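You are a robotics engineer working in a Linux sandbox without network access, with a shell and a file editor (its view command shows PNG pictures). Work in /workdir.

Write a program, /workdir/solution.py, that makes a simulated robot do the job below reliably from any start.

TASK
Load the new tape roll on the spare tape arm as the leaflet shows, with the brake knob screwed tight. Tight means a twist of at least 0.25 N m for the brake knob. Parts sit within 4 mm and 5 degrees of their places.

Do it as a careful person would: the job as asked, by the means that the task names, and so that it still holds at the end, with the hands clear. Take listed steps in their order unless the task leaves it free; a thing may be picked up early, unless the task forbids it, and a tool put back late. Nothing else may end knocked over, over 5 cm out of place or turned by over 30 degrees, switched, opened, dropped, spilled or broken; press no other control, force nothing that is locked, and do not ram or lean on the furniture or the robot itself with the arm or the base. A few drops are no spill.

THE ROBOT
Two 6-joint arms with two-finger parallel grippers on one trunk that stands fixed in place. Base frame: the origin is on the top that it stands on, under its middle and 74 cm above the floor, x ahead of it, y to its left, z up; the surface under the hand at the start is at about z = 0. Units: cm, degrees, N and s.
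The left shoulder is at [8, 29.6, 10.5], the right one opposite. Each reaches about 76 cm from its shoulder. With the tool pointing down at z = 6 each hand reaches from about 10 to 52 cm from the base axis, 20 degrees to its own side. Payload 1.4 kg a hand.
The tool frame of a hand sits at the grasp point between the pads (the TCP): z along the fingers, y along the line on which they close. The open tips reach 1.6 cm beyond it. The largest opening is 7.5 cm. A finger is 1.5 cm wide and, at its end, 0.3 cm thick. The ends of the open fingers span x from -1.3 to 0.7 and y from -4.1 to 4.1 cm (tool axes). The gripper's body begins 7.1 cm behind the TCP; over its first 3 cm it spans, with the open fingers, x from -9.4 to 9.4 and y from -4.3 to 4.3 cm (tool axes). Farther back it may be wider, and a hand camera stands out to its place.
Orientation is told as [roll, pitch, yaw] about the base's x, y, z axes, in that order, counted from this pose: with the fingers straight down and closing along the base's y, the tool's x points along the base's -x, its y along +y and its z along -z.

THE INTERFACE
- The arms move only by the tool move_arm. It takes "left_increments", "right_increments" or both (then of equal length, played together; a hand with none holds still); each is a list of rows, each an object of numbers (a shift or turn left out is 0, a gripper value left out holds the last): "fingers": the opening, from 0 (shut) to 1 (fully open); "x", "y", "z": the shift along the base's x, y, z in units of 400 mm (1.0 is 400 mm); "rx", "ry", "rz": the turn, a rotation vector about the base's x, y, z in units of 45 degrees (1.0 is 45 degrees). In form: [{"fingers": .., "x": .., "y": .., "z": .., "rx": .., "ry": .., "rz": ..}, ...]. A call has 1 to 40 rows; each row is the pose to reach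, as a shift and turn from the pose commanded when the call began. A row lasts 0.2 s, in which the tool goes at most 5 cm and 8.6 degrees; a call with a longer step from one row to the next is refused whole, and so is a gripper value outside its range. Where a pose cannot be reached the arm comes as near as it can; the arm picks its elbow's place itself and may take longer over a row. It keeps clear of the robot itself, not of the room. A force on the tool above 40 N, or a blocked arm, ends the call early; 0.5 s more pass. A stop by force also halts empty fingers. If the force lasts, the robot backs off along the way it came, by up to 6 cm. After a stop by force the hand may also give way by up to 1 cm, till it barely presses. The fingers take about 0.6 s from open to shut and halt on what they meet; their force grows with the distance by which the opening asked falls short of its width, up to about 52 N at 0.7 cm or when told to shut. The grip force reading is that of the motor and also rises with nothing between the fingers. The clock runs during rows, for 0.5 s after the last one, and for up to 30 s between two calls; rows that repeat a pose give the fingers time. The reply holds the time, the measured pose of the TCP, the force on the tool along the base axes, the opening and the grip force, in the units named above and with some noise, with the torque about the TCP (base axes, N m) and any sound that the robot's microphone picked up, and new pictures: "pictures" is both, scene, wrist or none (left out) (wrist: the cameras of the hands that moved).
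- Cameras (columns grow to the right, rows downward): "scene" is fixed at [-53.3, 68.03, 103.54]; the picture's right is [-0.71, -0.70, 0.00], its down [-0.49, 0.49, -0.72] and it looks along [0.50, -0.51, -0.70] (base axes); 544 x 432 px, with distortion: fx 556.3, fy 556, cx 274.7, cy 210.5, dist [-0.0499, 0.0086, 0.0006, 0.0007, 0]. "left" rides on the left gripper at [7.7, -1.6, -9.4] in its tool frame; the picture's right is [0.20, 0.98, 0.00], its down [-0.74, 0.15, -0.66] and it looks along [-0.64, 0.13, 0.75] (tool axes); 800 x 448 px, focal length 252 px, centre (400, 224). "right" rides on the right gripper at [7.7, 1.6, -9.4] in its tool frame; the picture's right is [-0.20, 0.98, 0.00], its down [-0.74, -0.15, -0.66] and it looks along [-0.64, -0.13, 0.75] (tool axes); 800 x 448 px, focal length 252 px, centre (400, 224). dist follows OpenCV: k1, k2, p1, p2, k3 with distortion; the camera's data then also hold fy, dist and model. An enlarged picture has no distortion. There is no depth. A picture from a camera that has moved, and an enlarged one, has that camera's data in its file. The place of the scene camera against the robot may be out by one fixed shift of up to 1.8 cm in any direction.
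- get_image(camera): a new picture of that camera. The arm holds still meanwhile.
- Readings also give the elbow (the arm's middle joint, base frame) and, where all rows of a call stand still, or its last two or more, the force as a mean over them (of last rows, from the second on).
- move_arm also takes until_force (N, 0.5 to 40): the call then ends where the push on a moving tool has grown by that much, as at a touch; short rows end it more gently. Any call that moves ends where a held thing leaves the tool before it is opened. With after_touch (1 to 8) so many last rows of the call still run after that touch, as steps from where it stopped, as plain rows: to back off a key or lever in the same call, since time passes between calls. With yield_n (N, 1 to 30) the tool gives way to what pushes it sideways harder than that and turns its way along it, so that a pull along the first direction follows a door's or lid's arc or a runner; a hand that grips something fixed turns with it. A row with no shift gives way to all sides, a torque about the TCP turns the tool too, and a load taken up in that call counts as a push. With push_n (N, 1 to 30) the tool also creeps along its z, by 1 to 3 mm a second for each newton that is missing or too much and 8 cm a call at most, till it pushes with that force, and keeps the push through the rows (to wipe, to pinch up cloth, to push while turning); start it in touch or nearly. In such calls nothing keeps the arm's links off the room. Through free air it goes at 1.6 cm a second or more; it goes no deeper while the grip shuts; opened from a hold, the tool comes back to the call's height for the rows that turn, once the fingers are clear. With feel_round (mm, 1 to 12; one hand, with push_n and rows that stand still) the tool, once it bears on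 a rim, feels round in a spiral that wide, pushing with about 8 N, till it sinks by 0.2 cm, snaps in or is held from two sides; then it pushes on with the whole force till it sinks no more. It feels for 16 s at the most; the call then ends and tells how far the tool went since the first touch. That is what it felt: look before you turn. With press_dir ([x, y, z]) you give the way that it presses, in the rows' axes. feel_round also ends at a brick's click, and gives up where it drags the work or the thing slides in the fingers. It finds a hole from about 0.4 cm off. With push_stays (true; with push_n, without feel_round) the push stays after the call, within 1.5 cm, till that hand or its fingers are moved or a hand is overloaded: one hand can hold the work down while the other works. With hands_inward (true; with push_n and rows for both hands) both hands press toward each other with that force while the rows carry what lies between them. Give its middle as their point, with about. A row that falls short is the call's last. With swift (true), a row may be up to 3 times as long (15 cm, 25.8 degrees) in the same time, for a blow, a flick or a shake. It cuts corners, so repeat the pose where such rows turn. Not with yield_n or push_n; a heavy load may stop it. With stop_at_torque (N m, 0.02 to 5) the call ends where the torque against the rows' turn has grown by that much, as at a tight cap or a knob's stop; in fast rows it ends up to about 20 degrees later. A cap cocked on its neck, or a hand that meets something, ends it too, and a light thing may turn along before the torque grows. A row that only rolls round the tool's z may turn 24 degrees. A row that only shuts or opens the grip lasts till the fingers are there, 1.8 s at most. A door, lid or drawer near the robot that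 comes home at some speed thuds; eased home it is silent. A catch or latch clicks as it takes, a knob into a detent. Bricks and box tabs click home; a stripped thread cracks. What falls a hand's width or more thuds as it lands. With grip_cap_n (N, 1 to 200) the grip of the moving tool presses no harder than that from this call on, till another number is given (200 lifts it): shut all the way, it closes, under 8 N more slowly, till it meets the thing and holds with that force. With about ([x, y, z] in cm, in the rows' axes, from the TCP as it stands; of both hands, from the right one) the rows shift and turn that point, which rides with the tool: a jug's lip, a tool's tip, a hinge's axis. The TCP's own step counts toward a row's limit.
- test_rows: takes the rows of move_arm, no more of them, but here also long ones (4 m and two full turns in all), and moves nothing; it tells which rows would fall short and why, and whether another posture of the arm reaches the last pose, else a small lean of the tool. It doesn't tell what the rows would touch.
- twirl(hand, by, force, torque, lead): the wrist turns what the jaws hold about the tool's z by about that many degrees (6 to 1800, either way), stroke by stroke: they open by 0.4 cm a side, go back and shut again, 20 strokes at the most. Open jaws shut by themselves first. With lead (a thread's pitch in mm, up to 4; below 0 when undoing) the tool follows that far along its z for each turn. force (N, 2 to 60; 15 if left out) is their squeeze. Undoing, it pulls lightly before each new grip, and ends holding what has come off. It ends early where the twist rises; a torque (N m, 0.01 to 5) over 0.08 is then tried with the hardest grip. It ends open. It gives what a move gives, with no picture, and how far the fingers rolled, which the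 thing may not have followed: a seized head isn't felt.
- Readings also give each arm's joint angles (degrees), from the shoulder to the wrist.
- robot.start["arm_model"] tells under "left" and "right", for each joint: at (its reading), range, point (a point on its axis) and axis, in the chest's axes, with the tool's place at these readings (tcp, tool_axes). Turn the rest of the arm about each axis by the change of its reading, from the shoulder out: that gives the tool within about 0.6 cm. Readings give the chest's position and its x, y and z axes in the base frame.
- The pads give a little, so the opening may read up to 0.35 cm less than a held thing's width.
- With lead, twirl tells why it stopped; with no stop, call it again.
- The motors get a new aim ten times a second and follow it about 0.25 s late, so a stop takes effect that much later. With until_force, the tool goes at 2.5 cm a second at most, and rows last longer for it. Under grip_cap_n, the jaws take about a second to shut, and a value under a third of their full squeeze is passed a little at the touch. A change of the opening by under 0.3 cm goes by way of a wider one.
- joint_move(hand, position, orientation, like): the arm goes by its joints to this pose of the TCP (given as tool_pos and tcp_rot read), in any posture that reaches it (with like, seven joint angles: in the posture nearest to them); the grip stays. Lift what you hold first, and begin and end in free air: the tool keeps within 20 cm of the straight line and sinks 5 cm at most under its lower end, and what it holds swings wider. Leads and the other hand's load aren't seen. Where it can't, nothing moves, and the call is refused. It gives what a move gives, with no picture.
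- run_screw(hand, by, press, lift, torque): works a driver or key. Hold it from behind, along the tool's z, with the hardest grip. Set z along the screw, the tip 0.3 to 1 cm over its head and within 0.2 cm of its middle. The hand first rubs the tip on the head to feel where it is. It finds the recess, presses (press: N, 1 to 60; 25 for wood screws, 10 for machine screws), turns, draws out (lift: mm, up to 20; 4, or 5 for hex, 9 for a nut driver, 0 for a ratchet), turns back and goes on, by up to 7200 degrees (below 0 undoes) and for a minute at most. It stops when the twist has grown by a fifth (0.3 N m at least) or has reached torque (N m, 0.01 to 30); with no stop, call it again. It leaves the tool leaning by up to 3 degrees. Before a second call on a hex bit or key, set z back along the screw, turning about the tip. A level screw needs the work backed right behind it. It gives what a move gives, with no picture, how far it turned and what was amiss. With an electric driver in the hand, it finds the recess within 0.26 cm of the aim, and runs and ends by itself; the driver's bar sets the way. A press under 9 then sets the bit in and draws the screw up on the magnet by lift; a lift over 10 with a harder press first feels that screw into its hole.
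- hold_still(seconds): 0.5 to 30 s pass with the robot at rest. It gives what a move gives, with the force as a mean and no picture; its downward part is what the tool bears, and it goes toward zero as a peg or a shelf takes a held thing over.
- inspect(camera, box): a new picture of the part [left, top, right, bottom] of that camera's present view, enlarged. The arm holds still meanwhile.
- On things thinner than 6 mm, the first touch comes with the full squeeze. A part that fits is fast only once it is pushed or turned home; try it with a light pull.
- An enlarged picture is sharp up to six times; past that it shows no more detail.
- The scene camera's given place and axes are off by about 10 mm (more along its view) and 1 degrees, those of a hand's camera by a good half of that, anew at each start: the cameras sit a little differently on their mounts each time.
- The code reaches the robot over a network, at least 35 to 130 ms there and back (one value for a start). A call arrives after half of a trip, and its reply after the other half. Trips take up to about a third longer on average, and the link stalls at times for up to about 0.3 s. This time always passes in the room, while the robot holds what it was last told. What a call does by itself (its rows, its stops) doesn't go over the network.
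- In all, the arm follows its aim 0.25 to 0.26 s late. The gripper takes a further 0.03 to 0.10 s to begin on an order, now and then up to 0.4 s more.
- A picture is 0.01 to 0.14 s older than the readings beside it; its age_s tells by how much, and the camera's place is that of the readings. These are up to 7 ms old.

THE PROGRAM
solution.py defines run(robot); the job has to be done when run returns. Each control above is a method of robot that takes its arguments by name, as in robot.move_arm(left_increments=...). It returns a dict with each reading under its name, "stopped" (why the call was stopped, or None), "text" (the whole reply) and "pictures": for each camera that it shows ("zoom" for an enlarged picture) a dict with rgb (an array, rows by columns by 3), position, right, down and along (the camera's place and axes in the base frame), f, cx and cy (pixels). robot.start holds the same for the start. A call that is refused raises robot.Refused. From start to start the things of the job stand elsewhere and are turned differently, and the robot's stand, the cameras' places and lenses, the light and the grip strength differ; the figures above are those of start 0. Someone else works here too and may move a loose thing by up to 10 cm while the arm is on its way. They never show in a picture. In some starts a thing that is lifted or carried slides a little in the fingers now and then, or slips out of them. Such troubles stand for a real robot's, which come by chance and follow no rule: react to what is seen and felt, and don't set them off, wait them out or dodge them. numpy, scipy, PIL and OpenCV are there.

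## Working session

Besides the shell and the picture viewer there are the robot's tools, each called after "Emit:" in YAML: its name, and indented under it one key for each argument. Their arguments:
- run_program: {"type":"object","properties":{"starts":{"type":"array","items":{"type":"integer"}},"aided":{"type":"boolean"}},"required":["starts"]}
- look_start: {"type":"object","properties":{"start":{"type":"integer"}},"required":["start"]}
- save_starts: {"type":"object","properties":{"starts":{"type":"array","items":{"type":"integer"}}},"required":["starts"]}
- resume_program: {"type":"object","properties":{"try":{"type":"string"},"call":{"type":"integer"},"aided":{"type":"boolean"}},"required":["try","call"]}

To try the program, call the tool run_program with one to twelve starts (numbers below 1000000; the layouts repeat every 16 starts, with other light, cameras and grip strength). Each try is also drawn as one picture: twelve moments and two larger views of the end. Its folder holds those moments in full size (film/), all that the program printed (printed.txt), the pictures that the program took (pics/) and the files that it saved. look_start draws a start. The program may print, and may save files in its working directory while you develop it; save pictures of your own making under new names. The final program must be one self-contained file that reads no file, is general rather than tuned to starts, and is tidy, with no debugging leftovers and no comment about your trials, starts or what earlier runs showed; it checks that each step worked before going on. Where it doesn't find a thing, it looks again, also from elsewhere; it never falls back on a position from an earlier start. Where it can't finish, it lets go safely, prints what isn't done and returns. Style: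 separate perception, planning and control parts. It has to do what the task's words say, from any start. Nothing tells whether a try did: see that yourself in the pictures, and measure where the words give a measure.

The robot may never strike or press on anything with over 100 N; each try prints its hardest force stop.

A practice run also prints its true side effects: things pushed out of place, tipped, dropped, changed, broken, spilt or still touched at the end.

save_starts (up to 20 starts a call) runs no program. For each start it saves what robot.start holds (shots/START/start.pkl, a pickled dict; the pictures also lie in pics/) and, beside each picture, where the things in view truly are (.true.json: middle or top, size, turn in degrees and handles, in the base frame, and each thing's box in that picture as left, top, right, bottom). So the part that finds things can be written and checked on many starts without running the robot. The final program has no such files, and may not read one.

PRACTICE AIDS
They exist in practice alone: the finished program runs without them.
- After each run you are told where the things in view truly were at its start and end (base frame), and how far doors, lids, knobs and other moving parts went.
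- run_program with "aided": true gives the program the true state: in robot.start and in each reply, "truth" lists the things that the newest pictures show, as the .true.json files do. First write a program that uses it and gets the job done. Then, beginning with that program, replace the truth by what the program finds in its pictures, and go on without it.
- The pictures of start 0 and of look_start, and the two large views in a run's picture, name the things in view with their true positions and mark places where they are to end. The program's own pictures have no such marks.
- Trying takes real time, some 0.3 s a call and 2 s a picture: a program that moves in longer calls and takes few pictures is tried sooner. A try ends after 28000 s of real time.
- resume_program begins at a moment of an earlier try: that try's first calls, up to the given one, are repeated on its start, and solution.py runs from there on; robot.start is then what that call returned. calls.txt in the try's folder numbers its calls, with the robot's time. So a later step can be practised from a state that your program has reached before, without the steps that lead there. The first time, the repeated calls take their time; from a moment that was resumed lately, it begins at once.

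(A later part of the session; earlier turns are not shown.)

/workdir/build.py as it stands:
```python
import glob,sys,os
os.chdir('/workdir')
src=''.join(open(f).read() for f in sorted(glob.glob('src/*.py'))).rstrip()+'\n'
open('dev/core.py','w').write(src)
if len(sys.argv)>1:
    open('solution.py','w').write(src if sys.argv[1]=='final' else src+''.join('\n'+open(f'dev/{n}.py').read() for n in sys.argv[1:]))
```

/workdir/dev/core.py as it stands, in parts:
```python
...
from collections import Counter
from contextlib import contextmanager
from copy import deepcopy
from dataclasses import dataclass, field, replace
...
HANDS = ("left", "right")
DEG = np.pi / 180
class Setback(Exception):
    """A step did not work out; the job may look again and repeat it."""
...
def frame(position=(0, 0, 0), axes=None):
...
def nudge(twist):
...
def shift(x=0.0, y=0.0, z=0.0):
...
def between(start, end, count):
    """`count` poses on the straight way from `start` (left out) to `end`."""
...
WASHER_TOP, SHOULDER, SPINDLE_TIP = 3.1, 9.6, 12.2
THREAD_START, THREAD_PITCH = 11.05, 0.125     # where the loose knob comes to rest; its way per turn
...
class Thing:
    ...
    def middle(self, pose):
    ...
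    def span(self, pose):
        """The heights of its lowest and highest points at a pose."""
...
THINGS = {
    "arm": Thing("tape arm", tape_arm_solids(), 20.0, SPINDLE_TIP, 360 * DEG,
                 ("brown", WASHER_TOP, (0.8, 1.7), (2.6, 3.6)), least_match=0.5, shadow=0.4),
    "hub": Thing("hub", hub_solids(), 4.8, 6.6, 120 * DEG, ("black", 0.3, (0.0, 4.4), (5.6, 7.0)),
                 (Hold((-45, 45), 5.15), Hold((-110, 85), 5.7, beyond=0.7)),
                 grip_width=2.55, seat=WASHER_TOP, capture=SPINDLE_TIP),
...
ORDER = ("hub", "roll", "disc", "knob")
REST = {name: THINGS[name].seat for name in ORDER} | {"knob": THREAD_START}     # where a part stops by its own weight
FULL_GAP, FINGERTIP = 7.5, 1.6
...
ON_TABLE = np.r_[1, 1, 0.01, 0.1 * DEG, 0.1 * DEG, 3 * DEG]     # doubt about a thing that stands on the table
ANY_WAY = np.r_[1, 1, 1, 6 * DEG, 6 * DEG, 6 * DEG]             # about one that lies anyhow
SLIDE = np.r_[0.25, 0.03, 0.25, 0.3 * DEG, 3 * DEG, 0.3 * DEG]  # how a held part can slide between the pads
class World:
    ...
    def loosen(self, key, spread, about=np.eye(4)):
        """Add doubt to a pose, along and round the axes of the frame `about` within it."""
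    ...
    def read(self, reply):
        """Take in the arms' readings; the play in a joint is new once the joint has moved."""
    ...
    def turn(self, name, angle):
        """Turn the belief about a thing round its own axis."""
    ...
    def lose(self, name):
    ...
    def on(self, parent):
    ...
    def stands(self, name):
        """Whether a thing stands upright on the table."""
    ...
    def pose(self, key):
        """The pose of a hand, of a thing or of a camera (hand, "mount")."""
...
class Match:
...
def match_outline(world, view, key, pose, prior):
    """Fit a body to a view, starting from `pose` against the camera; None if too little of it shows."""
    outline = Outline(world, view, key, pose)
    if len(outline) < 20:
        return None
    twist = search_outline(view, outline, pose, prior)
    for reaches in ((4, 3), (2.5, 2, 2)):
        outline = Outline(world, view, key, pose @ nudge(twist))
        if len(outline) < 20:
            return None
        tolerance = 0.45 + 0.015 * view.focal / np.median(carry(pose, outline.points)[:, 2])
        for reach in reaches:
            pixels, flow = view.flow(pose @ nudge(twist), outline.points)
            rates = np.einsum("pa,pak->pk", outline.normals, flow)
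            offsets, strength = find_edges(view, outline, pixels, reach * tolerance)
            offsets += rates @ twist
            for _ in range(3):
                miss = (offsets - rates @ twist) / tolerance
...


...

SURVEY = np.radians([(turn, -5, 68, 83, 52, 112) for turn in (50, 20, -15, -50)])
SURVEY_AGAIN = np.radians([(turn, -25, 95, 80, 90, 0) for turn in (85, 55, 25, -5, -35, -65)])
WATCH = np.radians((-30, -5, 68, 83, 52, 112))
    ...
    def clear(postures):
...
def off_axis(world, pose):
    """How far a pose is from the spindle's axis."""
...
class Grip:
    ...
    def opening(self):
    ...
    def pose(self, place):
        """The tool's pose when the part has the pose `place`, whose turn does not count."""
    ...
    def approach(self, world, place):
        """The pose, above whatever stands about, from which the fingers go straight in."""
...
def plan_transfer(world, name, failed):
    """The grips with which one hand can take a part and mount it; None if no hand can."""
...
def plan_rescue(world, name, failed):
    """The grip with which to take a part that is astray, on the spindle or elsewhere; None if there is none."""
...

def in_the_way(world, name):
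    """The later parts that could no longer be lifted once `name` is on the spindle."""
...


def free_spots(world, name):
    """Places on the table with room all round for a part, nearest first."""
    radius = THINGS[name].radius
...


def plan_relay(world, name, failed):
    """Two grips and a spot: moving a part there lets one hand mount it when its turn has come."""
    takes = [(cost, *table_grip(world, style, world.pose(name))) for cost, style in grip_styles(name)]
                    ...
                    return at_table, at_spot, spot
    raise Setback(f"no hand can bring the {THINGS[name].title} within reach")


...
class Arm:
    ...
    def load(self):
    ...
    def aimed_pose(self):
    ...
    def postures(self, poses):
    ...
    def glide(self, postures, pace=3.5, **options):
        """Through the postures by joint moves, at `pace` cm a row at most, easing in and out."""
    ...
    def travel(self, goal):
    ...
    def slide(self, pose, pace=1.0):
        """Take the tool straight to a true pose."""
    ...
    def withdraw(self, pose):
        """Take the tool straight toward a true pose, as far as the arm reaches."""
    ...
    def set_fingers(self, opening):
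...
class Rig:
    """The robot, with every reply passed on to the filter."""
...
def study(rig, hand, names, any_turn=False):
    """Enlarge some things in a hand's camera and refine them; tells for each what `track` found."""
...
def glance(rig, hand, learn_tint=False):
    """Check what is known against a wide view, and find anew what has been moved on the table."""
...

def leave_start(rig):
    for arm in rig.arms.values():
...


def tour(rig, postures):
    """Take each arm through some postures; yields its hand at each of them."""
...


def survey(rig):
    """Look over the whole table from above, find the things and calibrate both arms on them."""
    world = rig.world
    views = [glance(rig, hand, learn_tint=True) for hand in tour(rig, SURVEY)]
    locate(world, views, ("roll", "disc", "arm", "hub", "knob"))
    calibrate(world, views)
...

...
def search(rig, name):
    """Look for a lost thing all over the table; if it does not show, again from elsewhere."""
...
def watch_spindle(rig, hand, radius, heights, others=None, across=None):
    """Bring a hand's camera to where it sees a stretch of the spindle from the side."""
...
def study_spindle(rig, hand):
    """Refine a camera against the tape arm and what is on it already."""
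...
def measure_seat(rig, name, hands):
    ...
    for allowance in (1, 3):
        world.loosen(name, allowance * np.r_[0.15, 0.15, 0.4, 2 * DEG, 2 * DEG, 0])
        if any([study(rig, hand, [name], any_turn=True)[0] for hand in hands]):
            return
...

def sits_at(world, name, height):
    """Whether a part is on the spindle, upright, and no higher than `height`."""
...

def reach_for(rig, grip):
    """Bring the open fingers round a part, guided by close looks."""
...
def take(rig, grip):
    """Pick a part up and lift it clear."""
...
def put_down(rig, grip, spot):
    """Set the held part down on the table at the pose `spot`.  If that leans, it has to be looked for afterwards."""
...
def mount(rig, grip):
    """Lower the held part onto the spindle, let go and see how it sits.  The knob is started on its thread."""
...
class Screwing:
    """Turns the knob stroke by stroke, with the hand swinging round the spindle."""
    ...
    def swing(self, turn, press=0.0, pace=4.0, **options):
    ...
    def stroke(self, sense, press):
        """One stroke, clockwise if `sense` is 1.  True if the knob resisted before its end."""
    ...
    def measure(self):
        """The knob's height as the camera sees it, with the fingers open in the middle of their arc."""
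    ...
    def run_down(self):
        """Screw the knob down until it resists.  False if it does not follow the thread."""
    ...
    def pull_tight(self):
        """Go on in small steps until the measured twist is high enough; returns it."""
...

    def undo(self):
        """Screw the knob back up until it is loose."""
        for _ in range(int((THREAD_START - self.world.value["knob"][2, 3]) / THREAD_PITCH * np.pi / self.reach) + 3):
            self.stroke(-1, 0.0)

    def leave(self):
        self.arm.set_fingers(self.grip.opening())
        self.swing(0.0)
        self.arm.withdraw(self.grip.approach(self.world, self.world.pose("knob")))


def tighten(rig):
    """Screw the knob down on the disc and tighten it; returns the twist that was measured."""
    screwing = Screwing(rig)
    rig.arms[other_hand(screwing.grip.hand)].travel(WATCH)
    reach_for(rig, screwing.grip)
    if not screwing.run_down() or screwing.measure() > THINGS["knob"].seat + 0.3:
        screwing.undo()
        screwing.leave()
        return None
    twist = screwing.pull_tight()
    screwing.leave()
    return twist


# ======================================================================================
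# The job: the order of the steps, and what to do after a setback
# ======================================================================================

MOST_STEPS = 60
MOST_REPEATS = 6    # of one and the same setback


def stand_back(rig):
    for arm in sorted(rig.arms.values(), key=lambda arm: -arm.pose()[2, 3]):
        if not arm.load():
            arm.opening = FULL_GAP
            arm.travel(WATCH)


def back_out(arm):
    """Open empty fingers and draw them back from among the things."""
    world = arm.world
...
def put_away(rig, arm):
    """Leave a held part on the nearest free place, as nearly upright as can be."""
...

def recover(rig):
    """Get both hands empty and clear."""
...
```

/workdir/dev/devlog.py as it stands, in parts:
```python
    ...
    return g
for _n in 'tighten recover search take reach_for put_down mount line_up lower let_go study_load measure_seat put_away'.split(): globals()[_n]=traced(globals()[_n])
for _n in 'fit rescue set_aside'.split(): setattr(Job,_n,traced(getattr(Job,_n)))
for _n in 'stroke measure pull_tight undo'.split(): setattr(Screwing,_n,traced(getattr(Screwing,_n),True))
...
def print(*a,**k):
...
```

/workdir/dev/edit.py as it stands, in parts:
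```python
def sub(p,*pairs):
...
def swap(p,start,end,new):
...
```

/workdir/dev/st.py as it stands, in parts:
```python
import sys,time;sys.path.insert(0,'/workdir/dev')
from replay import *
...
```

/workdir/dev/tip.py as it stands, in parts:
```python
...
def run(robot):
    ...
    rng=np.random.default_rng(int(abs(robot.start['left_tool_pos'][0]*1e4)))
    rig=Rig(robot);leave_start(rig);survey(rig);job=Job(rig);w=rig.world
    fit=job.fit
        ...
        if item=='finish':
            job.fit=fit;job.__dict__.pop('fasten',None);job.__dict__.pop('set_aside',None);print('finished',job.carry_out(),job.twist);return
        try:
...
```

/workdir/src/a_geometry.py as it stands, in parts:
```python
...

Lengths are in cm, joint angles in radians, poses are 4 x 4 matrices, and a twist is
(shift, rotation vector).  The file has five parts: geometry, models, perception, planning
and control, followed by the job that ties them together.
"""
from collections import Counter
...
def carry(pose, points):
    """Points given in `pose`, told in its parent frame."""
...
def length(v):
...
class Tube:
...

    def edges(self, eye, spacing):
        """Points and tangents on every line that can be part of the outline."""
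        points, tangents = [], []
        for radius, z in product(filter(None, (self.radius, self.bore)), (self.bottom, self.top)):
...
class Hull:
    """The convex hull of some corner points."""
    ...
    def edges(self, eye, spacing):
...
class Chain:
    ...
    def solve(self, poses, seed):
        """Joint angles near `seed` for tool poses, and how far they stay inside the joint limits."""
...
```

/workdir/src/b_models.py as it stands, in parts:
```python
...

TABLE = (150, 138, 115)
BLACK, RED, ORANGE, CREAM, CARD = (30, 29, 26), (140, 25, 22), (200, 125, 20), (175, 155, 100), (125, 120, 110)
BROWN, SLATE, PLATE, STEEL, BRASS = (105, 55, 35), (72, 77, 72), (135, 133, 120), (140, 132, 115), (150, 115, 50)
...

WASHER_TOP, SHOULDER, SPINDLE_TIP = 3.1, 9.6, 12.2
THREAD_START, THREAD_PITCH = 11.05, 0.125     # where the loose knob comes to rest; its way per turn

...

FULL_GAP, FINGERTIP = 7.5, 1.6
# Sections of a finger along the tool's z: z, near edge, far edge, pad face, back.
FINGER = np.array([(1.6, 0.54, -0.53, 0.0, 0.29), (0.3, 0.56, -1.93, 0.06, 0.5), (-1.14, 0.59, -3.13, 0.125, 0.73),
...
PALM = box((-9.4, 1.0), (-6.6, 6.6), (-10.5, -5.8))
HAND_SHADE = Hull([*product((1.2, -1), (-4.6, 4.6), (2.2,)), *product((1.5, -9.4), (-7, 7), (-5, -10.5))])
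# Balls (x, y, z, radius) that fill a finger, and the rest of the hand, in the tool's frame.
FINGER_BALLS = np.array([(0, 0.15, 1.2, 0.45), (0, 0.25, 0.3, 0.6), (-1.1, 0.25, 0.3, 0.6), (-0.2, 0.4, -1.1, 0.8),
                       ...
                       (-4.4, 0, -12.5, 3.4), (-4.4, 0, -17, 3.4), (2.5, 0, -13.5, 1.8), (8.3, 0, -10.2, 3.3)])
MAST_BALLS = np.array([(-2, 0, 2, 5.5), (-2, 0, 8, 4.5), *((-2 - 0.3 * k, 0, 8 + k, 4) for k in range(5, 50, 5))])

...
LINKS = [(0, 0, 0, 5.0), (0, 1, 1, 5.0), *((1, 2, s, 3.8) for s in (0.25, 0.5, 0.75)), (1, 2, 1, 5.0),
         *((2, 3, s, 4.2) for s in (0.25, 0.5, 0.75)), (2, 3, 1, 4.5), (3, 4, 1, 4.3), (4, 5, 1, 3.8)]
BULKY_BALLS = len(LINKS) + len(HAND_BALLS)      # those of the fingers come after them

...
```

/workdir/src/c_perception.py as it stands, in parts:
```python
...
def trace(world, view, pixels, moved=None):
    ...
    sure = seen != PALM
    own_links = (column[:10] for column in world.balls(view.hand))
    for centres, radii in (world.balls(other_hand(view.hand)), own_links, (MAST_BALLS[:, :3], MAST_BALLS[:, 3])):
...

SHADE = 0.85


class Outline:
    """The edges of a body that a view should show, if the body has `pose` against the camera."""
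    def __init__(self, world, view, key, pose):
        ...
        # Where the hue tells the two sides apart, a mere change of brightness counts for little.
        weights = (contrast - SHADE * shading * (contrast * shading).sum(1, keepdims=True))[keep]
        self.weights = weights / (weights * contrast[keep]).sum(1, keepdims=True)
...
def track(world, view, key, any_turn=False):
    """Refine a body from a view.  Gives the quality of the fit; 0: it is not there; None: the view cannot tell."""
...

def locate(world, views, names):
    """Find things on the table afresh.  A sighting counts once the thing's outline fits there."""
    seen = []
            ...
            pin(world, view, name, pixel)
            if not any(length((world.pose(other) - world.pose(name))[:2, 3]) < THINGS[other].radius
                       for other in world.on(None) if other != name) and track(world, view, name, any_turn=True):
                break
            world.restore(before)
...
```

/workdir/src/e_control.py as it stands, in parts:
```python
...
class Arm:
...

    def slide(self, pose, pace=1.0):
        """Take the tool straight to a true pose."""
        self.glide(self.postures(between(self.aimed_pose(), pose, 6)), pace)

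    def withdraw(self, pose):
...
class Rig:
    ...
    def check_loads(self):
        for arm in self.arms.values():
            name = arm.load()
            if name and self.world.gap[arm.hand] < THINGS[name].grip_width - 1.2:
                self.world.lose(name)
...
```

View /workdir/runs/021_start6/film.png

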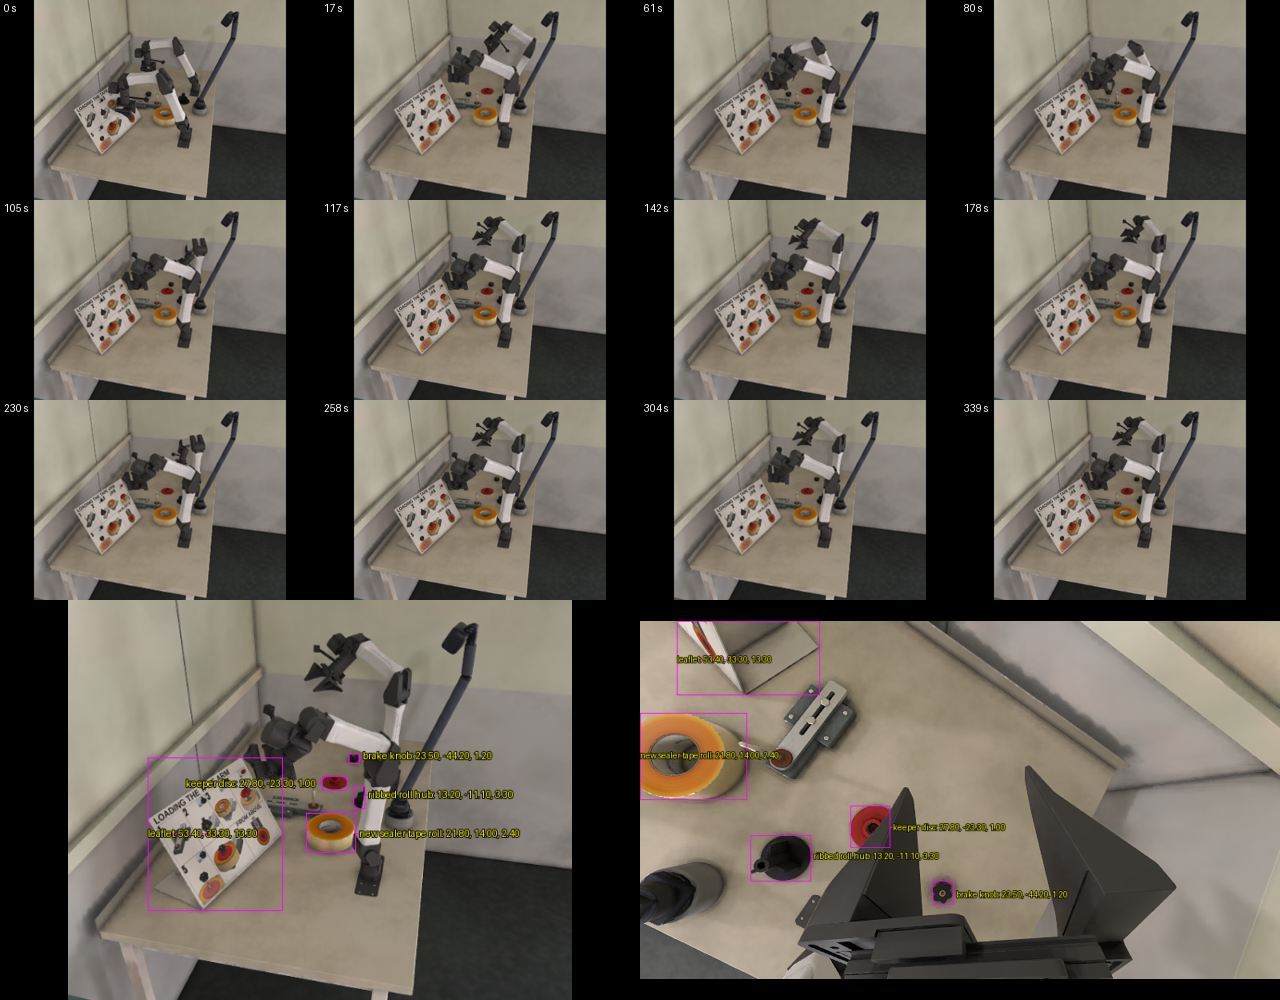

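```bash
cd /workdir && cp -r src tmp/src_021 && cat > tmp/s.py <<'EOF'
import sys; sys.path.insert(0,'/workdir/dev')
from edit import *
sub('a_geometry.py',("from contextlib import contextmanager\n","from contextlib import contextmanager, suppress\n"))
swap('f_looking.py','def leave_start(rig):','def tour(rig','''def raise_hands(rig):
    """Draw low hands back and up before anything is known of what stands about."""
    low = [arm for arm in rig.arms.values() if arm.pose()[2, 3] < SPINDLE_TIP + 6]
    for arm in low:
        arm.slide(shift(-6, 0, 8) @ arm.aimed_pose() @ nudge(np.r_[0, 0, 0, 0, -15 * DEG, 0]), 2.0)
    for arm in low:
        arm.glide([RAISED], 4.0)


''')
sub('f_looking.py',('''    world = rig.world
    views = [glance(rig, hand, learn_tint=True)''','''    world = rig.world
    raise_hands(rig)
    views = [glance(rig, hand, learn_tint=True)'''),
('''        world.loosen(name, allowance * np.r_[0.15, 0.15, 0.4, 2 * DEG, 2 * DEG, 0])
''','''        world.loosen(name, allowance * ON_SPINDLE)
'''),
('''def sits_at(world''','''def study_stack(rig):
    """Look at the loaded spindle from the side and measure once more the parts that show there."""
    world = rig.world
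    hand = min(HANDS, key=lambda hand: off_axis(world, frame(world.arm(hand)[1][0])))
    watch_spindle(rig, hand, THINGS["disc"].radius, (WASHER_TOP, SPINDLE_TIP))
    study_spindle(rig, hand)
    for name in ORDER[1:]:
        world.loosen(name, ON_SPINDLE / 2)
        study(rig, hand, [name])


def sits_at(world'''))
sub('c_perception.py',('''ANY_WAY = np.r_''','''ON_SPINDLE = np.r_[0.15, 0.15, 0.4, 2 * DEG, 2 * DEG, 0]        # about one that was let go on the spindle
ANY_WAY = np.r_'''))
sub('d_planning.py',('''SURVEY = np.radians''','''# Postures, the same for both arms: on the way up, for looking over the table, and for waiting.
RAISED = np.radians((-10, -25, 85, 80, 90, 0))
SURVEY = np.radians'''))
swap('g_handling.py','    def undo(self):',None,'''    def undo(self):
        """Screw the knob back up until it is loose."""
        turns = max(THREAD_START - self.world.value["knob"][2, 3], 0) / THREAD_PITCH
        for _ in range(int((turns + 1) * np.pi / self.reach)):
            self.stroke(-1, 0.0)

    def begin(self):
        stand_back(self.rig)
        reach_for(self.rig, self.grip)

    def end(self):
        self.arm.set_fingers(self.grip.opening())
        self.swing(0.0)
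        self.arm.withdraw(self.grip.approach(self.world, self.world.pose("knob")))
        stand_back(self.rig)


def tighten(rig):
    """Screw the knob down on the disc and tighten it; returns the measured twist, or None if it stops too high."""
    screwing = Screwing(rig)
    screwing.begin()
    seated = screwing.run_down() and screwing.measure() < THINGS["knob"].seat + 0.3
    twist = screwing.pull_tight() if seated else None
    screwing.end()
    return twist


def unscrew(rig):
    screwing = Screwing(rig)
    screwing.begin()
    screwing.undo()
    screwing.end()


''')
sub('g_handling.py',('''def reach_for(rig, grip):''','''def stand_back(rig):
    """Take the empty hands out of the way, the higher one first."""
    for arm in sorted(rig.arms.values(), key=lambda arm: -arm.pose()[2, 3]):
        if not arm.load():
            arm.opening = FULL_GAP
            arm.travel(WATCH)


def reach_for(rig, grip):'''))
swap('h_job.py','def stand_back(rig):','def back_out','')
swap('h_job.py','def recover(rig):',None,'''def lay_down(rig, arm):
    """The last resort with a held part: straight down until it touches, and let go there."""
    name, start = arm.load(), arm.aimed_pose()
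    depth = THINGS[name].span(rig.world.pose(name))[0] + 1.5
    with suppress(Stopped):
        arm.glide(arm.postures(between(start, shift(z=-depth) @ start, 6)), 0.5, until_force=8)
    rig.world.lose(name)
    back_out(arm)


def recover(rig):
    """Get both hands empty and clear."""
    for unload in (put_away, put_away, put_away, lay_down, lay_down):
        try:
            for arm in sorted(rig.arms.values(), key=lambda arm: arm.load() is not None):
                if arm.load():
                    unload(rig, arm)
                else:
                    back_out(arm)
            stand_back(rig)
            return
        except Setback as setback:
            print(f"While clearing the hands: {setback}.")


class Job:
    """Picks each step from the state that the things are seen to be in."""

    def __init__(self, rig):
        self.rig, self.world = rig, rig.world
        self.failed = []        # grips that did not work out
        self.twist = None       # with which the knob was pulled tight

    def to_mount(self):
        return list(dropwhile(lambda name: sits_at(self.world, name, REST[name]), ORDER))

    def astray(self):
        """The parts that are neither standing on the table nor on the spindle in their turn, highest first."""
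        to_mount, world = self.to_mount(), self.world
        astray = [name for name in to_mount if name in world.parent
                  and not world.stands(name) and (name != to_mount[0] or world.parent[name] != "arm")]
        return sorted(astray, key=lambda name: -THINGS[name].middle(world.pose(name))[2])

    @contextmanager
    def holding(self, grip):
        """Take a part.  The grip counts as failed unless that, and what is then done with the part, works out."""
        if grip.name == "knob" and self.world.parent["knob"] == "arm":
            self.twist = None
            if self.world.value["knob"][2, 3] < THREAD_START + 0.3:
                unscrew(self.rig)
        self.failed.append(grip)
        take(self.rig, grip)
        yield
        self.failed.pop()

    def rescue(self, name):
        """Take a part from wherever it is and leave it on a free place."""
        grip = plan_rescue(self.world, name, self.failed)
        if not grip:
            return self.uncover(name)
        with self.holding(grip):
            put_away(self.rig, self.rig.arms[grip.hand])

    def set_aside(self, name):
        """Move a standing part to a free place from which one hand can mount it."""
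        plan = plan_relay(self.world, name, self.failed)
        if not plan:
            return self.rescue(name)
        at_table, at_spot, spot = plan
        with self.holding(at_table):
            put_down(self.rig, at_spot, spot)

    def uncover(self, name):
        """Take the roll off again, with what is on it, if it hangs over a part that no hand can take."""
        mounted = self.world.on("arm")
        if "roll" not in mounted or name in mounted or not near_stack(self.world, name, "roll"):
            raise Setback(f"no hand can take the {THINGS[name].title} where it lies")
        for part in reversed(ORDER[1:]):
            if part in mounted:
                self.rescue(part)
                stand_back(self.rig)

    def fit(self, name):
        """Bring a part onto the spindle, or at least to where one hand can do that."""
        plan = plan_transfer(self.world, name, self.failed)
        if not plan:
            return self.set_aside(name)
        at_start, at_spindle = plan
        with self.holding(at_start):
            mount(self.rig, at_spindle)

    def fasten(self):
        self.twist = tighten(self.rig)
        if self.twist is None:
            print("The brake knob did not follow its thread; setting it on anew.")
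            self.fit("knob")

    def find_things(self):
        """Look for whatever is not known or no longer shows; gives the things that stay unseen."""
        if not self.world.parent:
            survey(self.rig)
        for name in THINGS:
            if name not in self.world.parent or (name in self.world.on(None) and self.rig.misses[name] >= MOST_MISSES):
                search(self.rig, name)
        return [name for name in THINGS if name not in self.world.parent]

    def step(self):
        """Do what is due next.  True once the whole job has been seen to be done."""
        unseen = self.find_things()
        if "arm" not in unseen and (astray := self.astray()):
            self.rescue(astray[0])
        elif unseen:
            raise Setback(f"the {THINGS[unseen[0]].title} is not to be seen")
        elif to_mount := self.to_mount():
            blocking = [later for later in to_mount[1:] if near_stack(self.world, later, to_mount[0])]
            if blocking:
                self.set_aside(blocking[0])
            else:
                self.fit(to_mount[0])
        elif self.twist is None:
            self.fasten()
        else:
            study_stack(self.rig)
            return not self.to_mount()
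        return False

    def carry_out(self):
        setbacks = Counter()
        for _ in range(MOST_STEPS):
            try:
                done = self.step()
                stand_back(self.rig)
                if done:
                    return
            except Setback as setback:
                print(f"Setback: {setback}.")
                recover(self.rig)
                setbacks[str(setback)] += 1
                if setbacks[str(setback)] > MOST_REPEATS:
                    return

    def report(self):
        undone = [f"the {THINGS[name].title} is not in its place" for name in self.to_mount()]
        if self.twist is None:
            undone.append("the brake knob is not tight")
        if undone:
            return f"Not done: {'; '.join(undone)}."
        return f"Done: all four parts are in their places, and the brake knob took {self.twist:.2f} N m."


def run(robot):
    job = Job(Rig(robot))
    try:
        job.carry_out()
    except Exception as error:      # whatever it was, the hands must still be emptied safely
        print(f"Giving up after {error!r}.")
        recover(job.rig)
    print(job.report())
''')
sub('h_job.py',('''MOST_REPEATS = 6    # of one and the same setback
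''','''MOST_REPEATS = 6    # of one and the same setback
MOST_MISSES = 3     # views in a row without a part, after which it is searched for
'''))
swap('d_planning.py','def in_the_way(world','def free_spots','''def near_stack(world, name, mounted):
    """Whether a part lies too near the spindle to be lifted once the part `mounted` is on it."""
    return off_axis(world, world.pose(name)) < THINGS[mounted].radius + THINGS[name].radius + 2.5


''')
sub('d_planning.py',('''moving a part there lets one hand mount it when its turn has come."""''','''moving a part there lets one hand mount it in its turn.  None if there are none."""'''),
('''    raise Setback(f"no hand can bring the {THINGS[name].title} within reach")
''','''    return None
'''))
EOF
python tmp/s.py && sed -i "s/'tighten recover search/'tighten unscrew study_stack lay_down recover search/; s/'fit rescue set_aside'/'fit rescue set_aside uncover'/" dev/devlog.py && sed -i "s/leave_start(rig);survey(rig)/survey(rig)/; s/print('finished',job.carry_out(),job.twist)/job.carry_out();print(job.report())/" dev/tip.py && python build.py devlog && python -c "import solution" && grep -n "leave_start\|in_the_way" -r src dev/*.py | grep -v core.py
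```

```text
dev/exp1_body.py:47:    rig=Rig(robot);w=rig.world;leave_start(rig);print(survey(rig));QUIET[0]=False
dev/t_plan.py:20:        for l in in_the_way(w,n):
```

```bash
cd /workdir && awk 'length>120{print FILENAME":"FNR": "length": "$0}' src/*.py; cat > tmp/unused.py <<'EOF'
import ast,re,collections
s=open('/workdir/dev/core.py').read();t=ast.parse(s)
defs=[]
for n in ast.walk(t):
    if isinstance(n,(ast.FunctionDef,ast.ClassDef)): defs.append(n.name)
    if isinstance(n,ast.Name) and isinstance(n.ctx,ast.Store): defs.append(n.id)
    if isinstance(n,ast.Attribute) and isinstance(n.ctx,ast.Store): defs.append(n.attr)
    if isinstance(n,ast.alias): defs.append(n.asname or n.name)
use=collections.Counter()
for n in ast.walk(t):
    if isinstance(n,ast.Name) and isinstance(n.ctx,ast.Load): use[n.id]+=1
    if isinstance(n,ast.Attribute) and isinstance(n.ctx,ast.Load): use[n.attr]+=1
print('unused',sorted({d for d in defs if not use[d] and not d.startswith('_')}))
import builtins
args={a.arg for n in ast.walk(t) if isinstance(n,ast.arguments) for a in n.args+n.kwonlyargs+[x for x in (n.vararg,n.kwarg) if x]}
exc={n.name for n in ast.walk(t) if isinstance(n,ast.ExceptHandler)}
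print('undefined',sorted({n.id for n in ast.walk(t) if isinstance(n,ast.Name)}-set(defs)-args-exc-set(dir(builtins))))
for f in ast.walk(t):
    if isinstance(f,ast.FunctionDef):
        loads={n.id for n in ast.walk(f) if isinstance(n,ast.Name) and isinstance(n.ctx,ast.Load)}
        st={n.id for n in ast.walk(f) if isinstance(n,ast.Name) and isinstance(n.ctx,ast.Store)}|{a.arg for a in f.args.args}
        u=st-loads-{'_','self'}
        if u: print(f.name,u)
EOF
python tmp/unused.py
```

```text
src/a_geometry.py:245: 122:             step = np.linalg.solve(rates @ np.swapaxes(rates, -1, -2) + 0.3 * np.eye(6), rates @ error[..., None])[..., 0]
src/b_models.py:61: 123:     rib = [(r, y, z) for r, z in ((1.0, 0.3), (3.73, 0.3), (3.73, 3.85), (3.33, 4.85), (1.0, 4.85)) for y in (-0.29, 0.29)]
src/b_models.py:120: 122:                          (-2.1, 0.3, -1.1, 0.8), (-0.5, 0.8, -2.9, 1.15), (-3.3, 0.5, -2.9, 1.1), (-0.7, 1.2, -4.9, 1.45),
src/c_perception.py:282: 122:             found.append((carry(place, points)[keep], pixels[keep], (inward * normals)[keep], np.full(keep.sum(), solid)))
src/c_perception.py:342: 121:     return steps[best + 1] + np.clip(0.25 * (before - after) / (before - 2 * here + after - 1e-9), -0.25, 0.25), strength
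src/d_planning.py:104: 122:         nodes = start + share * (goal - start) + spread * random.normal(size=(300, 6)) * np.radians([8, 16, 14, 12, 6, 6])
src/d_planning.py:415: 125:         share = np.clip(np.einsum("npi,nbi->npb", lines, centres - eyes[best, None]) / (lines ** 2).sum(-1)[..., None], 0, 1)
src/g_handling.py:38: 123:     arm.glide(arm.postures(between(arm.aimed_pose(), grip.pose(world.pose(name)) @ shift(z=-0.4), 6)), 1.0, until_force=18)
src/g_handling.py:193: 121:         self.arm.glide(self.arm.postures([self.pose(a, press) for a in np.linspace(now, turn, 13)[1:]]), pace, **options)
unused ['run']
undefined []
edges {'eye'}
```

```bash
cd /workdir && cat > tmp/s.py <<'EOF'
import sys; sys.path.insert(0,'/workdir/dev')
from edit import *
sub('a_geometry.py',
('''            step = np.linalg.solve(rates @ np.swapaxes(rates, -1, -2) + 0.3 * np.eye(6), rates @ error[..., None])[..., 0]
''','''            damped = rates @ np.swapaxes(rates, -1, -2) + 0.3 * np.eye(6)
            step = np.linalg.solve(damped, rates @ error[..., None])[..., 0]
'''),
('''Lengths are in cm, joint angles in radians, poses are 4 x 4 matrices, and a twist is
(shift, rotation vector).  The file has five parts: geometry, models, perception, planning
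and control, followed by the job that ties them together.
''','''The hands' cameras fit outline models to the things; one filter turns those fits into the things'
poses and the arms' calibration.  Each step is chosen from what is seen, so a part that was moved
or has slipped is found again and the job goes on from there.

The file's parts: geometry, models, perception, planning, control, and the job that ties them
together.  Lengths are in cm and angles in radians.  Poses are 4 x 4 matrices, and the twist of a
pose is (shift, rotation vector).
'''),
('''    def edges(self, eye, spacing):
        spans =''','''    def edges(self, eye, spacing):
        """Points and tangents on its edges, which are the same for any eye."""
        spans ='''))
sub('b_models.py',
('''    rib = [(r, y, z) for r, z in ((1.0, 0.3), (3.73, 0.3), (3.73, 3.85), (3.33, 4.85), (1.0, 4.85)) for y in (-0.29, 0.29)]
''','''    profile = ((1.0, 0.3), (3.73, 0.3), (3.73, 3.85), (3.33, 4.85), (1.0, 4.85))
    rib = [(r, y, z) for r, z in profile for y in (-0.29, 0.29)]
'''),
('''                         (-2.1, 0.3, -1.1, 0.8), (-0.5, 0.8, -2.9, 1.15), (-3.3, 0.5, -2.9, 1.1), (-0.7, 1.2, -4.9, 1.45),
                         (-3.5, 1.1, -5, 1.4), (-6.6, 1.1, -5.8, 1.5)])''','''                         (-2.1, 0.3, -1.1, 0.8), (-0.5, 0.8, -2.9, 1.15), (-3.3, 0.5, -2.9, 1.1),
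                         (-0.7, 1.2, -4.9, 1.45), (-3.5, 1.1, -5, 1.4), (-6.6, 1.1, -5.8, 1.5)])'''),
('''BULKY_BALLS = len(LINKS)''','''ARM_BALLS = len(LINKS) - 2                      # those of the wrist come after them
BULKY_BALLS = len(LINKS)'''),
('''FULL_GAP, FINGERTIP = 7.5, 1.6
''','''FULL_GAP, FINGERTIP = 7.5, 1.6      # the widest opening; how far the tips reach beyond the grasp point
'''),
('''HAND_SHADE = Hull([*product((1.2, -1), (-4.6, 4.6), (2.2,)), *product((1.5, -9.4), (-7, 7), (-5, -10.5))])
''','''# What a hand, however far it is open, may hide from its own camera.
HAND_SHADE = Hull([*product((1.2, -1), (-4.6, 4.6), (2.2,)), *product((1.5, -9.4), (-7, 7), (-5, -10.5))])
'''),
('''MAST_BALLS = np.array''','''# Balls that fill the post between the arms, in the base frame.
MAST_BALLS = np.array'''),
('''TABLE = (150, 138, 115)
''','''TABLE = (150, 138, 115)     # colours are RGB, in a light that gives the table this one
'''),
('''WASHER_TOP, SHOULDER, SPINDLE_TIP = 3.1, 9.6, 12.2
THREAD_START, THREAD_PITCH = 11.05, 0.125     # where''','''WASHER_TOP, SHOULDER, SPINDLE_TIP = 3.1, 9.6, 12.2      # heights on the tape arm's spindle
THREAD_START, THREAD_PITCH = 11.05, 0.125               # where'''))
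sub('c_perception.py',
('column[:10] for','column[:ARM_BALLS] for'),
('''SHADE = 0.85


''',''),
('''        weights = (contrast - SHADE * shading''','''        weights = (contrast - 0.85 * shading'''),
('''            found.append((carry(place, points)[keep], pixels[keep], (inward * normals)[keep], np.full(keep.sum(), solid)))
''','''            found.append([column[keep] for column in
                          (carry(place, points), pixels, inward * normals, np.full(len(keep), solid))])
'''),
('''    return steps[best + 1] + np.clip(0.25 * (before - after) / (before - 2 * here + after - 1e-9), -0.25, 0.25), strength
''','''    vertex = np.clip(0.25 * (before - after) / (before - 2 * here + after - 1e-9), -0.25, 0.25)
    return steps[best + 1] + vertex, strength
'''),
('''            if not any(length((world.pose(other) - world.pose(name))[:2, 3]) < THINGS[other].radius
                       for other in world.on(None) if other != name) and track(world, view, name, any_turn=True):
''','''            if not within_another(world, name) and track(world, view, name, any_turn=True):
'''),
('''def locate(world, views, names):''','''def within_another(world, name):
    """Whether a thing's place is taken by another part on the table."""
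    return any(length((world.pose(other) - world.pose(name))[:2, 3]) < THINGS[other].radius
               for other in world.on(None) if other != name)


def locate(world, views, names):'''),
('''A sighting counts once the thing's outline fits there."""''','''A sighting counts once the outline fits there.  Gives those not found."""'''))
sub('d_planning.py',
('''        nodes = start + share * (goal - start) + spread * random.normal(size=(300, 6)) * np.radians([8, 16, 14, 12, 6, 6])
        nodes = np.clip(nodes, *limits.T)
''','''        detour = spread * random.normal(size=(300, 6)) * np.radians([8, 16, 14, 12, 6, 6])
        nodes = np.clip(start + share * (goal - start) + detour, *limits.T)
'''),
('''        share = np.clip(np.einsum("npi,nbi->npb", lines, centres - eyes[best, None]) / (lines ** 2).sum(-1)[..., None], 0, 1)
''','''        along = np.einsum("npi,nbi->npb", lines, centres - eyes[best, None])
        share = np.clip(along / (lines ** 2).sum(-1)[..., None], 0, 1)
'''))
sub('g_handling.py',
('''    arm.glide(arm.postures(between(arm.aimed_pose(), grip.pose(world.pose(name)) @ shift(z=-0.4), 6)), 1.0, until_force=18)
''','''    arm.slide(grip.pose(world.pose(name)) @ shift(z=-0.4), until_force=18)
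'''),
('''        self.arm.glide(self.arm.postures([self.pose(a, press) for a in np.linspace(now, turn, 13)[1:]]), pace, **options)
''','''        arc = [self.pose(angle, press) for angle in np.linspace(now, turn, 13)[1:]]
        self.arm.glide(self.arm.postures(arc), pace, **options)
'''))
sub('e_control.py',('''    def slide(self, pose, pace=1.0):
        """Take the tool straight to a true pose."""
        self.glide(self.postures(between(self.aimed_pose(), pose, 6)), pace)
''','''    def slide(self, pose, pace=1.0, **options):
        """Take the tool straight to a true pose."""
        self.glide(self.postures(between(self.aimed_pose(), pose, 6)), pace, **options)
'''))
sub('h_job.py',('''    name, start = arm.load(), arm.aimed_pose()
''','''    name = arm.load()
'''),('''        arm.glide(arm.postures(between(start, shift(z=-depth) @ start, 6)), 0.5, until_force=8)
''','''        arm.slide(shift(z=-depth) @ arm.aimed_pose(), 0.5, until_force=8)
'''))
EOF
python tmp/s.py && python build.py devlog && python -c "import solution" && awk 'length>120{print FILENAME":"FNR": "length": "$0}' src/*.py; python tmp/unused.py
```

```text
unused ['run']
undefined []
edges {'eye'}
```

Emit:
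run_program:
  starts: [34,35,36,37,38,39,40,41]
  aided: true

```text
start 34: the program ran to its end; ended at 750 s after 308 calls; force stops 0; side effects: none; picture: runs/022_start34/film.png
truly, at the start (base frame, cm): ribbed roll hub middle [30.8, -1.0, 3.3], turned 140.0 degrees; new sealer tape roll middle [29.5, 41.9, 2.4], turned -85.0 degrees; keeper disc middle [5.7, -13.7, 1.0], turned -28.0 degrees; brake knob middle [33.5, -21.7, 1.2], turned -52.0 degrees; leaflet middle [57.0, 37.4, 13.3], turned -87.0 degrees
truly, at the end (base frame, cm): new sealer tape roll middle [26.0, 15.1, 5.9], turned -158.0 degrees; keeper disc middle [26.0, 15.0, 9.3], turned 40.0 degrees; brake knob middle [26.0, 15.0, 11.4], turned -24.0 degrees; leaflet middle [57.0, 37.4, 13.3], turned -87.0 degrees
[308] Done: all four parts are in their places, and the brake knob took 0.62 N m.

start 35: the program ran to its end; ended at 787 s after 330 calls; force stops 0; side effects: none; picture: runs/022_start35/film.png
truly, at the start (base frame, cm): ribbed roll hub middle [46.9, -30.4, 3.3], turned 31.0 degrees; new sealer tape roll middle [38.4, 24.5, 2.4], turned -43.0 degrees; keeper disc middle [12.4, 9.7, 1.0], turned 121.0 degrees; brake knob middle [20.4, -14.9, 1.2], turned -130.0 degrees; leaflet middle [63.4, 38.9, 13.3], turned -90.0 degrees
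truly, at the end (base frame, cm): new sealer tape roll middle [31.2, 10.0, 5.9], turned -100.0 degrees; keeper disc middle [31.1, 10.1, 9.3], turned 97.0 degrees; brake knob middle [31.0, 10.0, 11.4], turned -127.0 degrees; leaflet middle [63.4, 38.9, 13.3], turned -90.0 degrees
[330] Done: all four parts are in their places, and the brake knob took 0.64 N m.

start 36: the program ran to its end; ended at 882 s after 383 calls; force stops 0; side effects: none; picture: runs/022_start36/film.png
truly, at the start (base frame, cm): ribbed roll hub middle [33.3, 15.6, 3.3], turned 15.0 degrees; new sealer tape roll middle [34.4, 36.2, 2.4], turned 37.0 degrees; keeper disc middle [18.8, -18.5, 1.0], turned -4.0 degrees; brake knob middle [27.7, -6.9, 1.2], turned -25.0 degrees; leaflet middle [62.5, 18.9, 13.3], turned -93.0 degrees
truly, at the end (base frame, cm): ribbed roll hub middle [31.0, 0.0, 6.4], turned -7.0 degrees; new sealer tape roll middle [31.1, -0.1, 5.9], turned -8.0 degrees; keeper disc middle [31.0, 0.0, 9.3], turned 22.0 degrees; brake knob middle [31.0, 0.0, 11.4], turned -78.0 degrees; leaflet middle [62.5, 18.9, 13.3], turned -93.0 degrees
[30] Setback: the brake knob is not where it was.
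[383] Done: all four parts are in their places, and the brake knob took 0.52 N m.

start 37: the program ran to its end; ended at 808 s after 351 calls; force stops 0; side effects: none; picture: runs/022_start37/film.png
truly, at the start (base frame, cm): ribbed roll hub middle [21.6, -19.3, 3.3], turned 85.0 degrees; new sealer tape roll middle [29.6, 10.5, 2.4], turned 51.0 degrees; keeper disc middle [34.4, -33.6, 1.0], turned -75.0 degrees; brake knob middle [31.4, -20.1, 1.2], turned -60.0 degrees; leaflet middle [58.5, 18.9, 13.3], turned -91.0 degrees
truly, at the end (base frame, cm): ribbed roll hub middle [31.0, -10.0, 6.4], turned 97.0 degrees; new sealer tape roll middle [31.2, -10.1, 5.9], turned 49.0 degrees; keeper disc middle [31.0, -10.0, 9.3], turned -32.0 degrees; brake knob middle [31.0, -10.0, 11.4], turned 138.0 degrees; leaflet middle [58.5, 18.9, 13.3], turned -91.0 degrees
[351] Done: all four parts are in their places, and the brake knob took 0.67 N m.

start 38: the program ran to its end; ended at 898 s after 396 calls; force stops 0; side effects: none; picture: runs/022_start38/film.png
truly, at the start (base frame, cm): ribbed roll hub middle [13.2, -11.1, 3.3], turned 151.0 degrees; new sealer tape roll middle [21.8, 14.0, 2.4], turned 0.0 degrees; keeper disc middle [27.8, -23.3, 1.0], turned 22.0 degrees; brake knob middle [41.0, -13.9, 1.2], turned 61.0 degrees; leaflet middle [53.4, 33.3, 13.3], turned -107.0 degrees
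truly, at the end (base frame, cm): new sealer tape roll middle [31.1, 0.0, 5.9], turned -34.0 degrees; keeper disc middle [31.1, 0.1, 9.3], turned 103.0 degrees; brake knob middle [31.0, 0.0, 11.4], turned 57.0 degrees; leaflet middle [53.4, 33.3, 13.3], turned -107.0 degrees
[34] Setback: the hub slipped out of the fingers.
[396] Done: all four parts are in their places, and the brake knob took 0.58 N m.

start 39: the program ran to its end; ended at 806 s after 333 calls; force stops 0; side effects: none; picture: runs/022_start39/film.png
truly, at the start (base frame, cm): ribbed roll hub middle [31.5, -39.6, 3.3], turned -93.0 degrees; new sealer tape roll middle [26.7, -2.0, 2.4], turned 42.0 degrees; keeper disc middle [31.9, -53.7, 1.0], turned 72.0 degrees; brake knob middle [19.0, -18.4, 1.2], turned -152.0 degrees; leaflet middle [55.4, 7.2, 13.3], turned -97.0 degrees
truly, at the end (base frame, cm): ribbed roll hub middle [31.0, -20.0, 6.4], turned -52.0 degrees; new sealer tape roll middle [31.1, -20.0, 5.9], turned 36.0 degrees; keeper disc middle [31.0, -20.0, 9.3], turned 135.0 degrees; brake knob middle [31.0, -20.0, 11.4], turned -159.0 degrees; leaflet middle [55.4, 7.2, 13.3], turned -97.0 degrees
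[333] Done: all four parts are in their places, and the brake knob took 0.52 N m.

start 40: the program ran to its end; ended at 796 s after 326 calls; force stops 0; side effects: none; picture: runs/022_start40/film.png
truly, at the start (base frame, cm): ribbed roll hub middle [29.5, 8.0, 3.3], turned -41.0 degrees; new sealer tape roll middle [25.1, 28.2, 2.4], turned -76.0 degrees; keeper disc middle [24.0, -26.5, 1.0], turned 49.0 degrees; brake knob middle [40.3, -22.2, 1.2], turned 47.0 degrees; leaflet middle [56.5, 9.0, 13.3], turned -89.0 degrees
truly, at the end (base frame, cm): ribbed roll hub middle [26.0, -5.0, 6.4], turned -61.0 degrees; new sealer tape roll middle [26.0, -5.0, 5.9], turned -116.0 degrees; keeper disc middle [26.0, -5.0, 9.3], turned 94.0 degrees; brake knob middle [26.0, -5.0, 11.4], turned 66.0 degrees; leaflet middle [56.5, 9.0, 13.3], turned -89.0 degrees
[115] Setback: something has been moved.
[326] Done: all four parts are in their places, and the brake knob took 0.54 N m.

start 41: the program ran to its end; ended at 878 s after 390 calls; force stops 0; side effects: none; picture: runs/022_start41/film.png
truly, at the start (base frame, cm): ribbed roll hub middle [19.5, -21.8, 3.3], turned 108.0 degrees; new sealer tape roll middle [34.9, 39.5, 2.4], turned -119.0 degrees; keeper disc middle [37.2, -45.1, 1.0], turned -164.0 degrees; brake knob middle [16.7, 6.3, 1.2], turned -134.0 degrees; leaflet middle [59.7, 30.1, 13.3], turned -91.0 degrees
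truly, at the end (base frame, cm): new sealer tape roll middle [31.2, 0.1, 5.9], turned 160.0 degrees; keeper disc middle [31.1, 0.0, 9.3], turned -102.0 degrees; brake knob middle [31.0, 0.0, 11.4], turned 166.0 degrees; leaflet middle [59.7, 30.1, 13.3], turned -91.0 degrees
[26] Setback: the hub is not where it was.
[390] Done: all four parts are in their places, and the brake knob took 0.58 N m.
```

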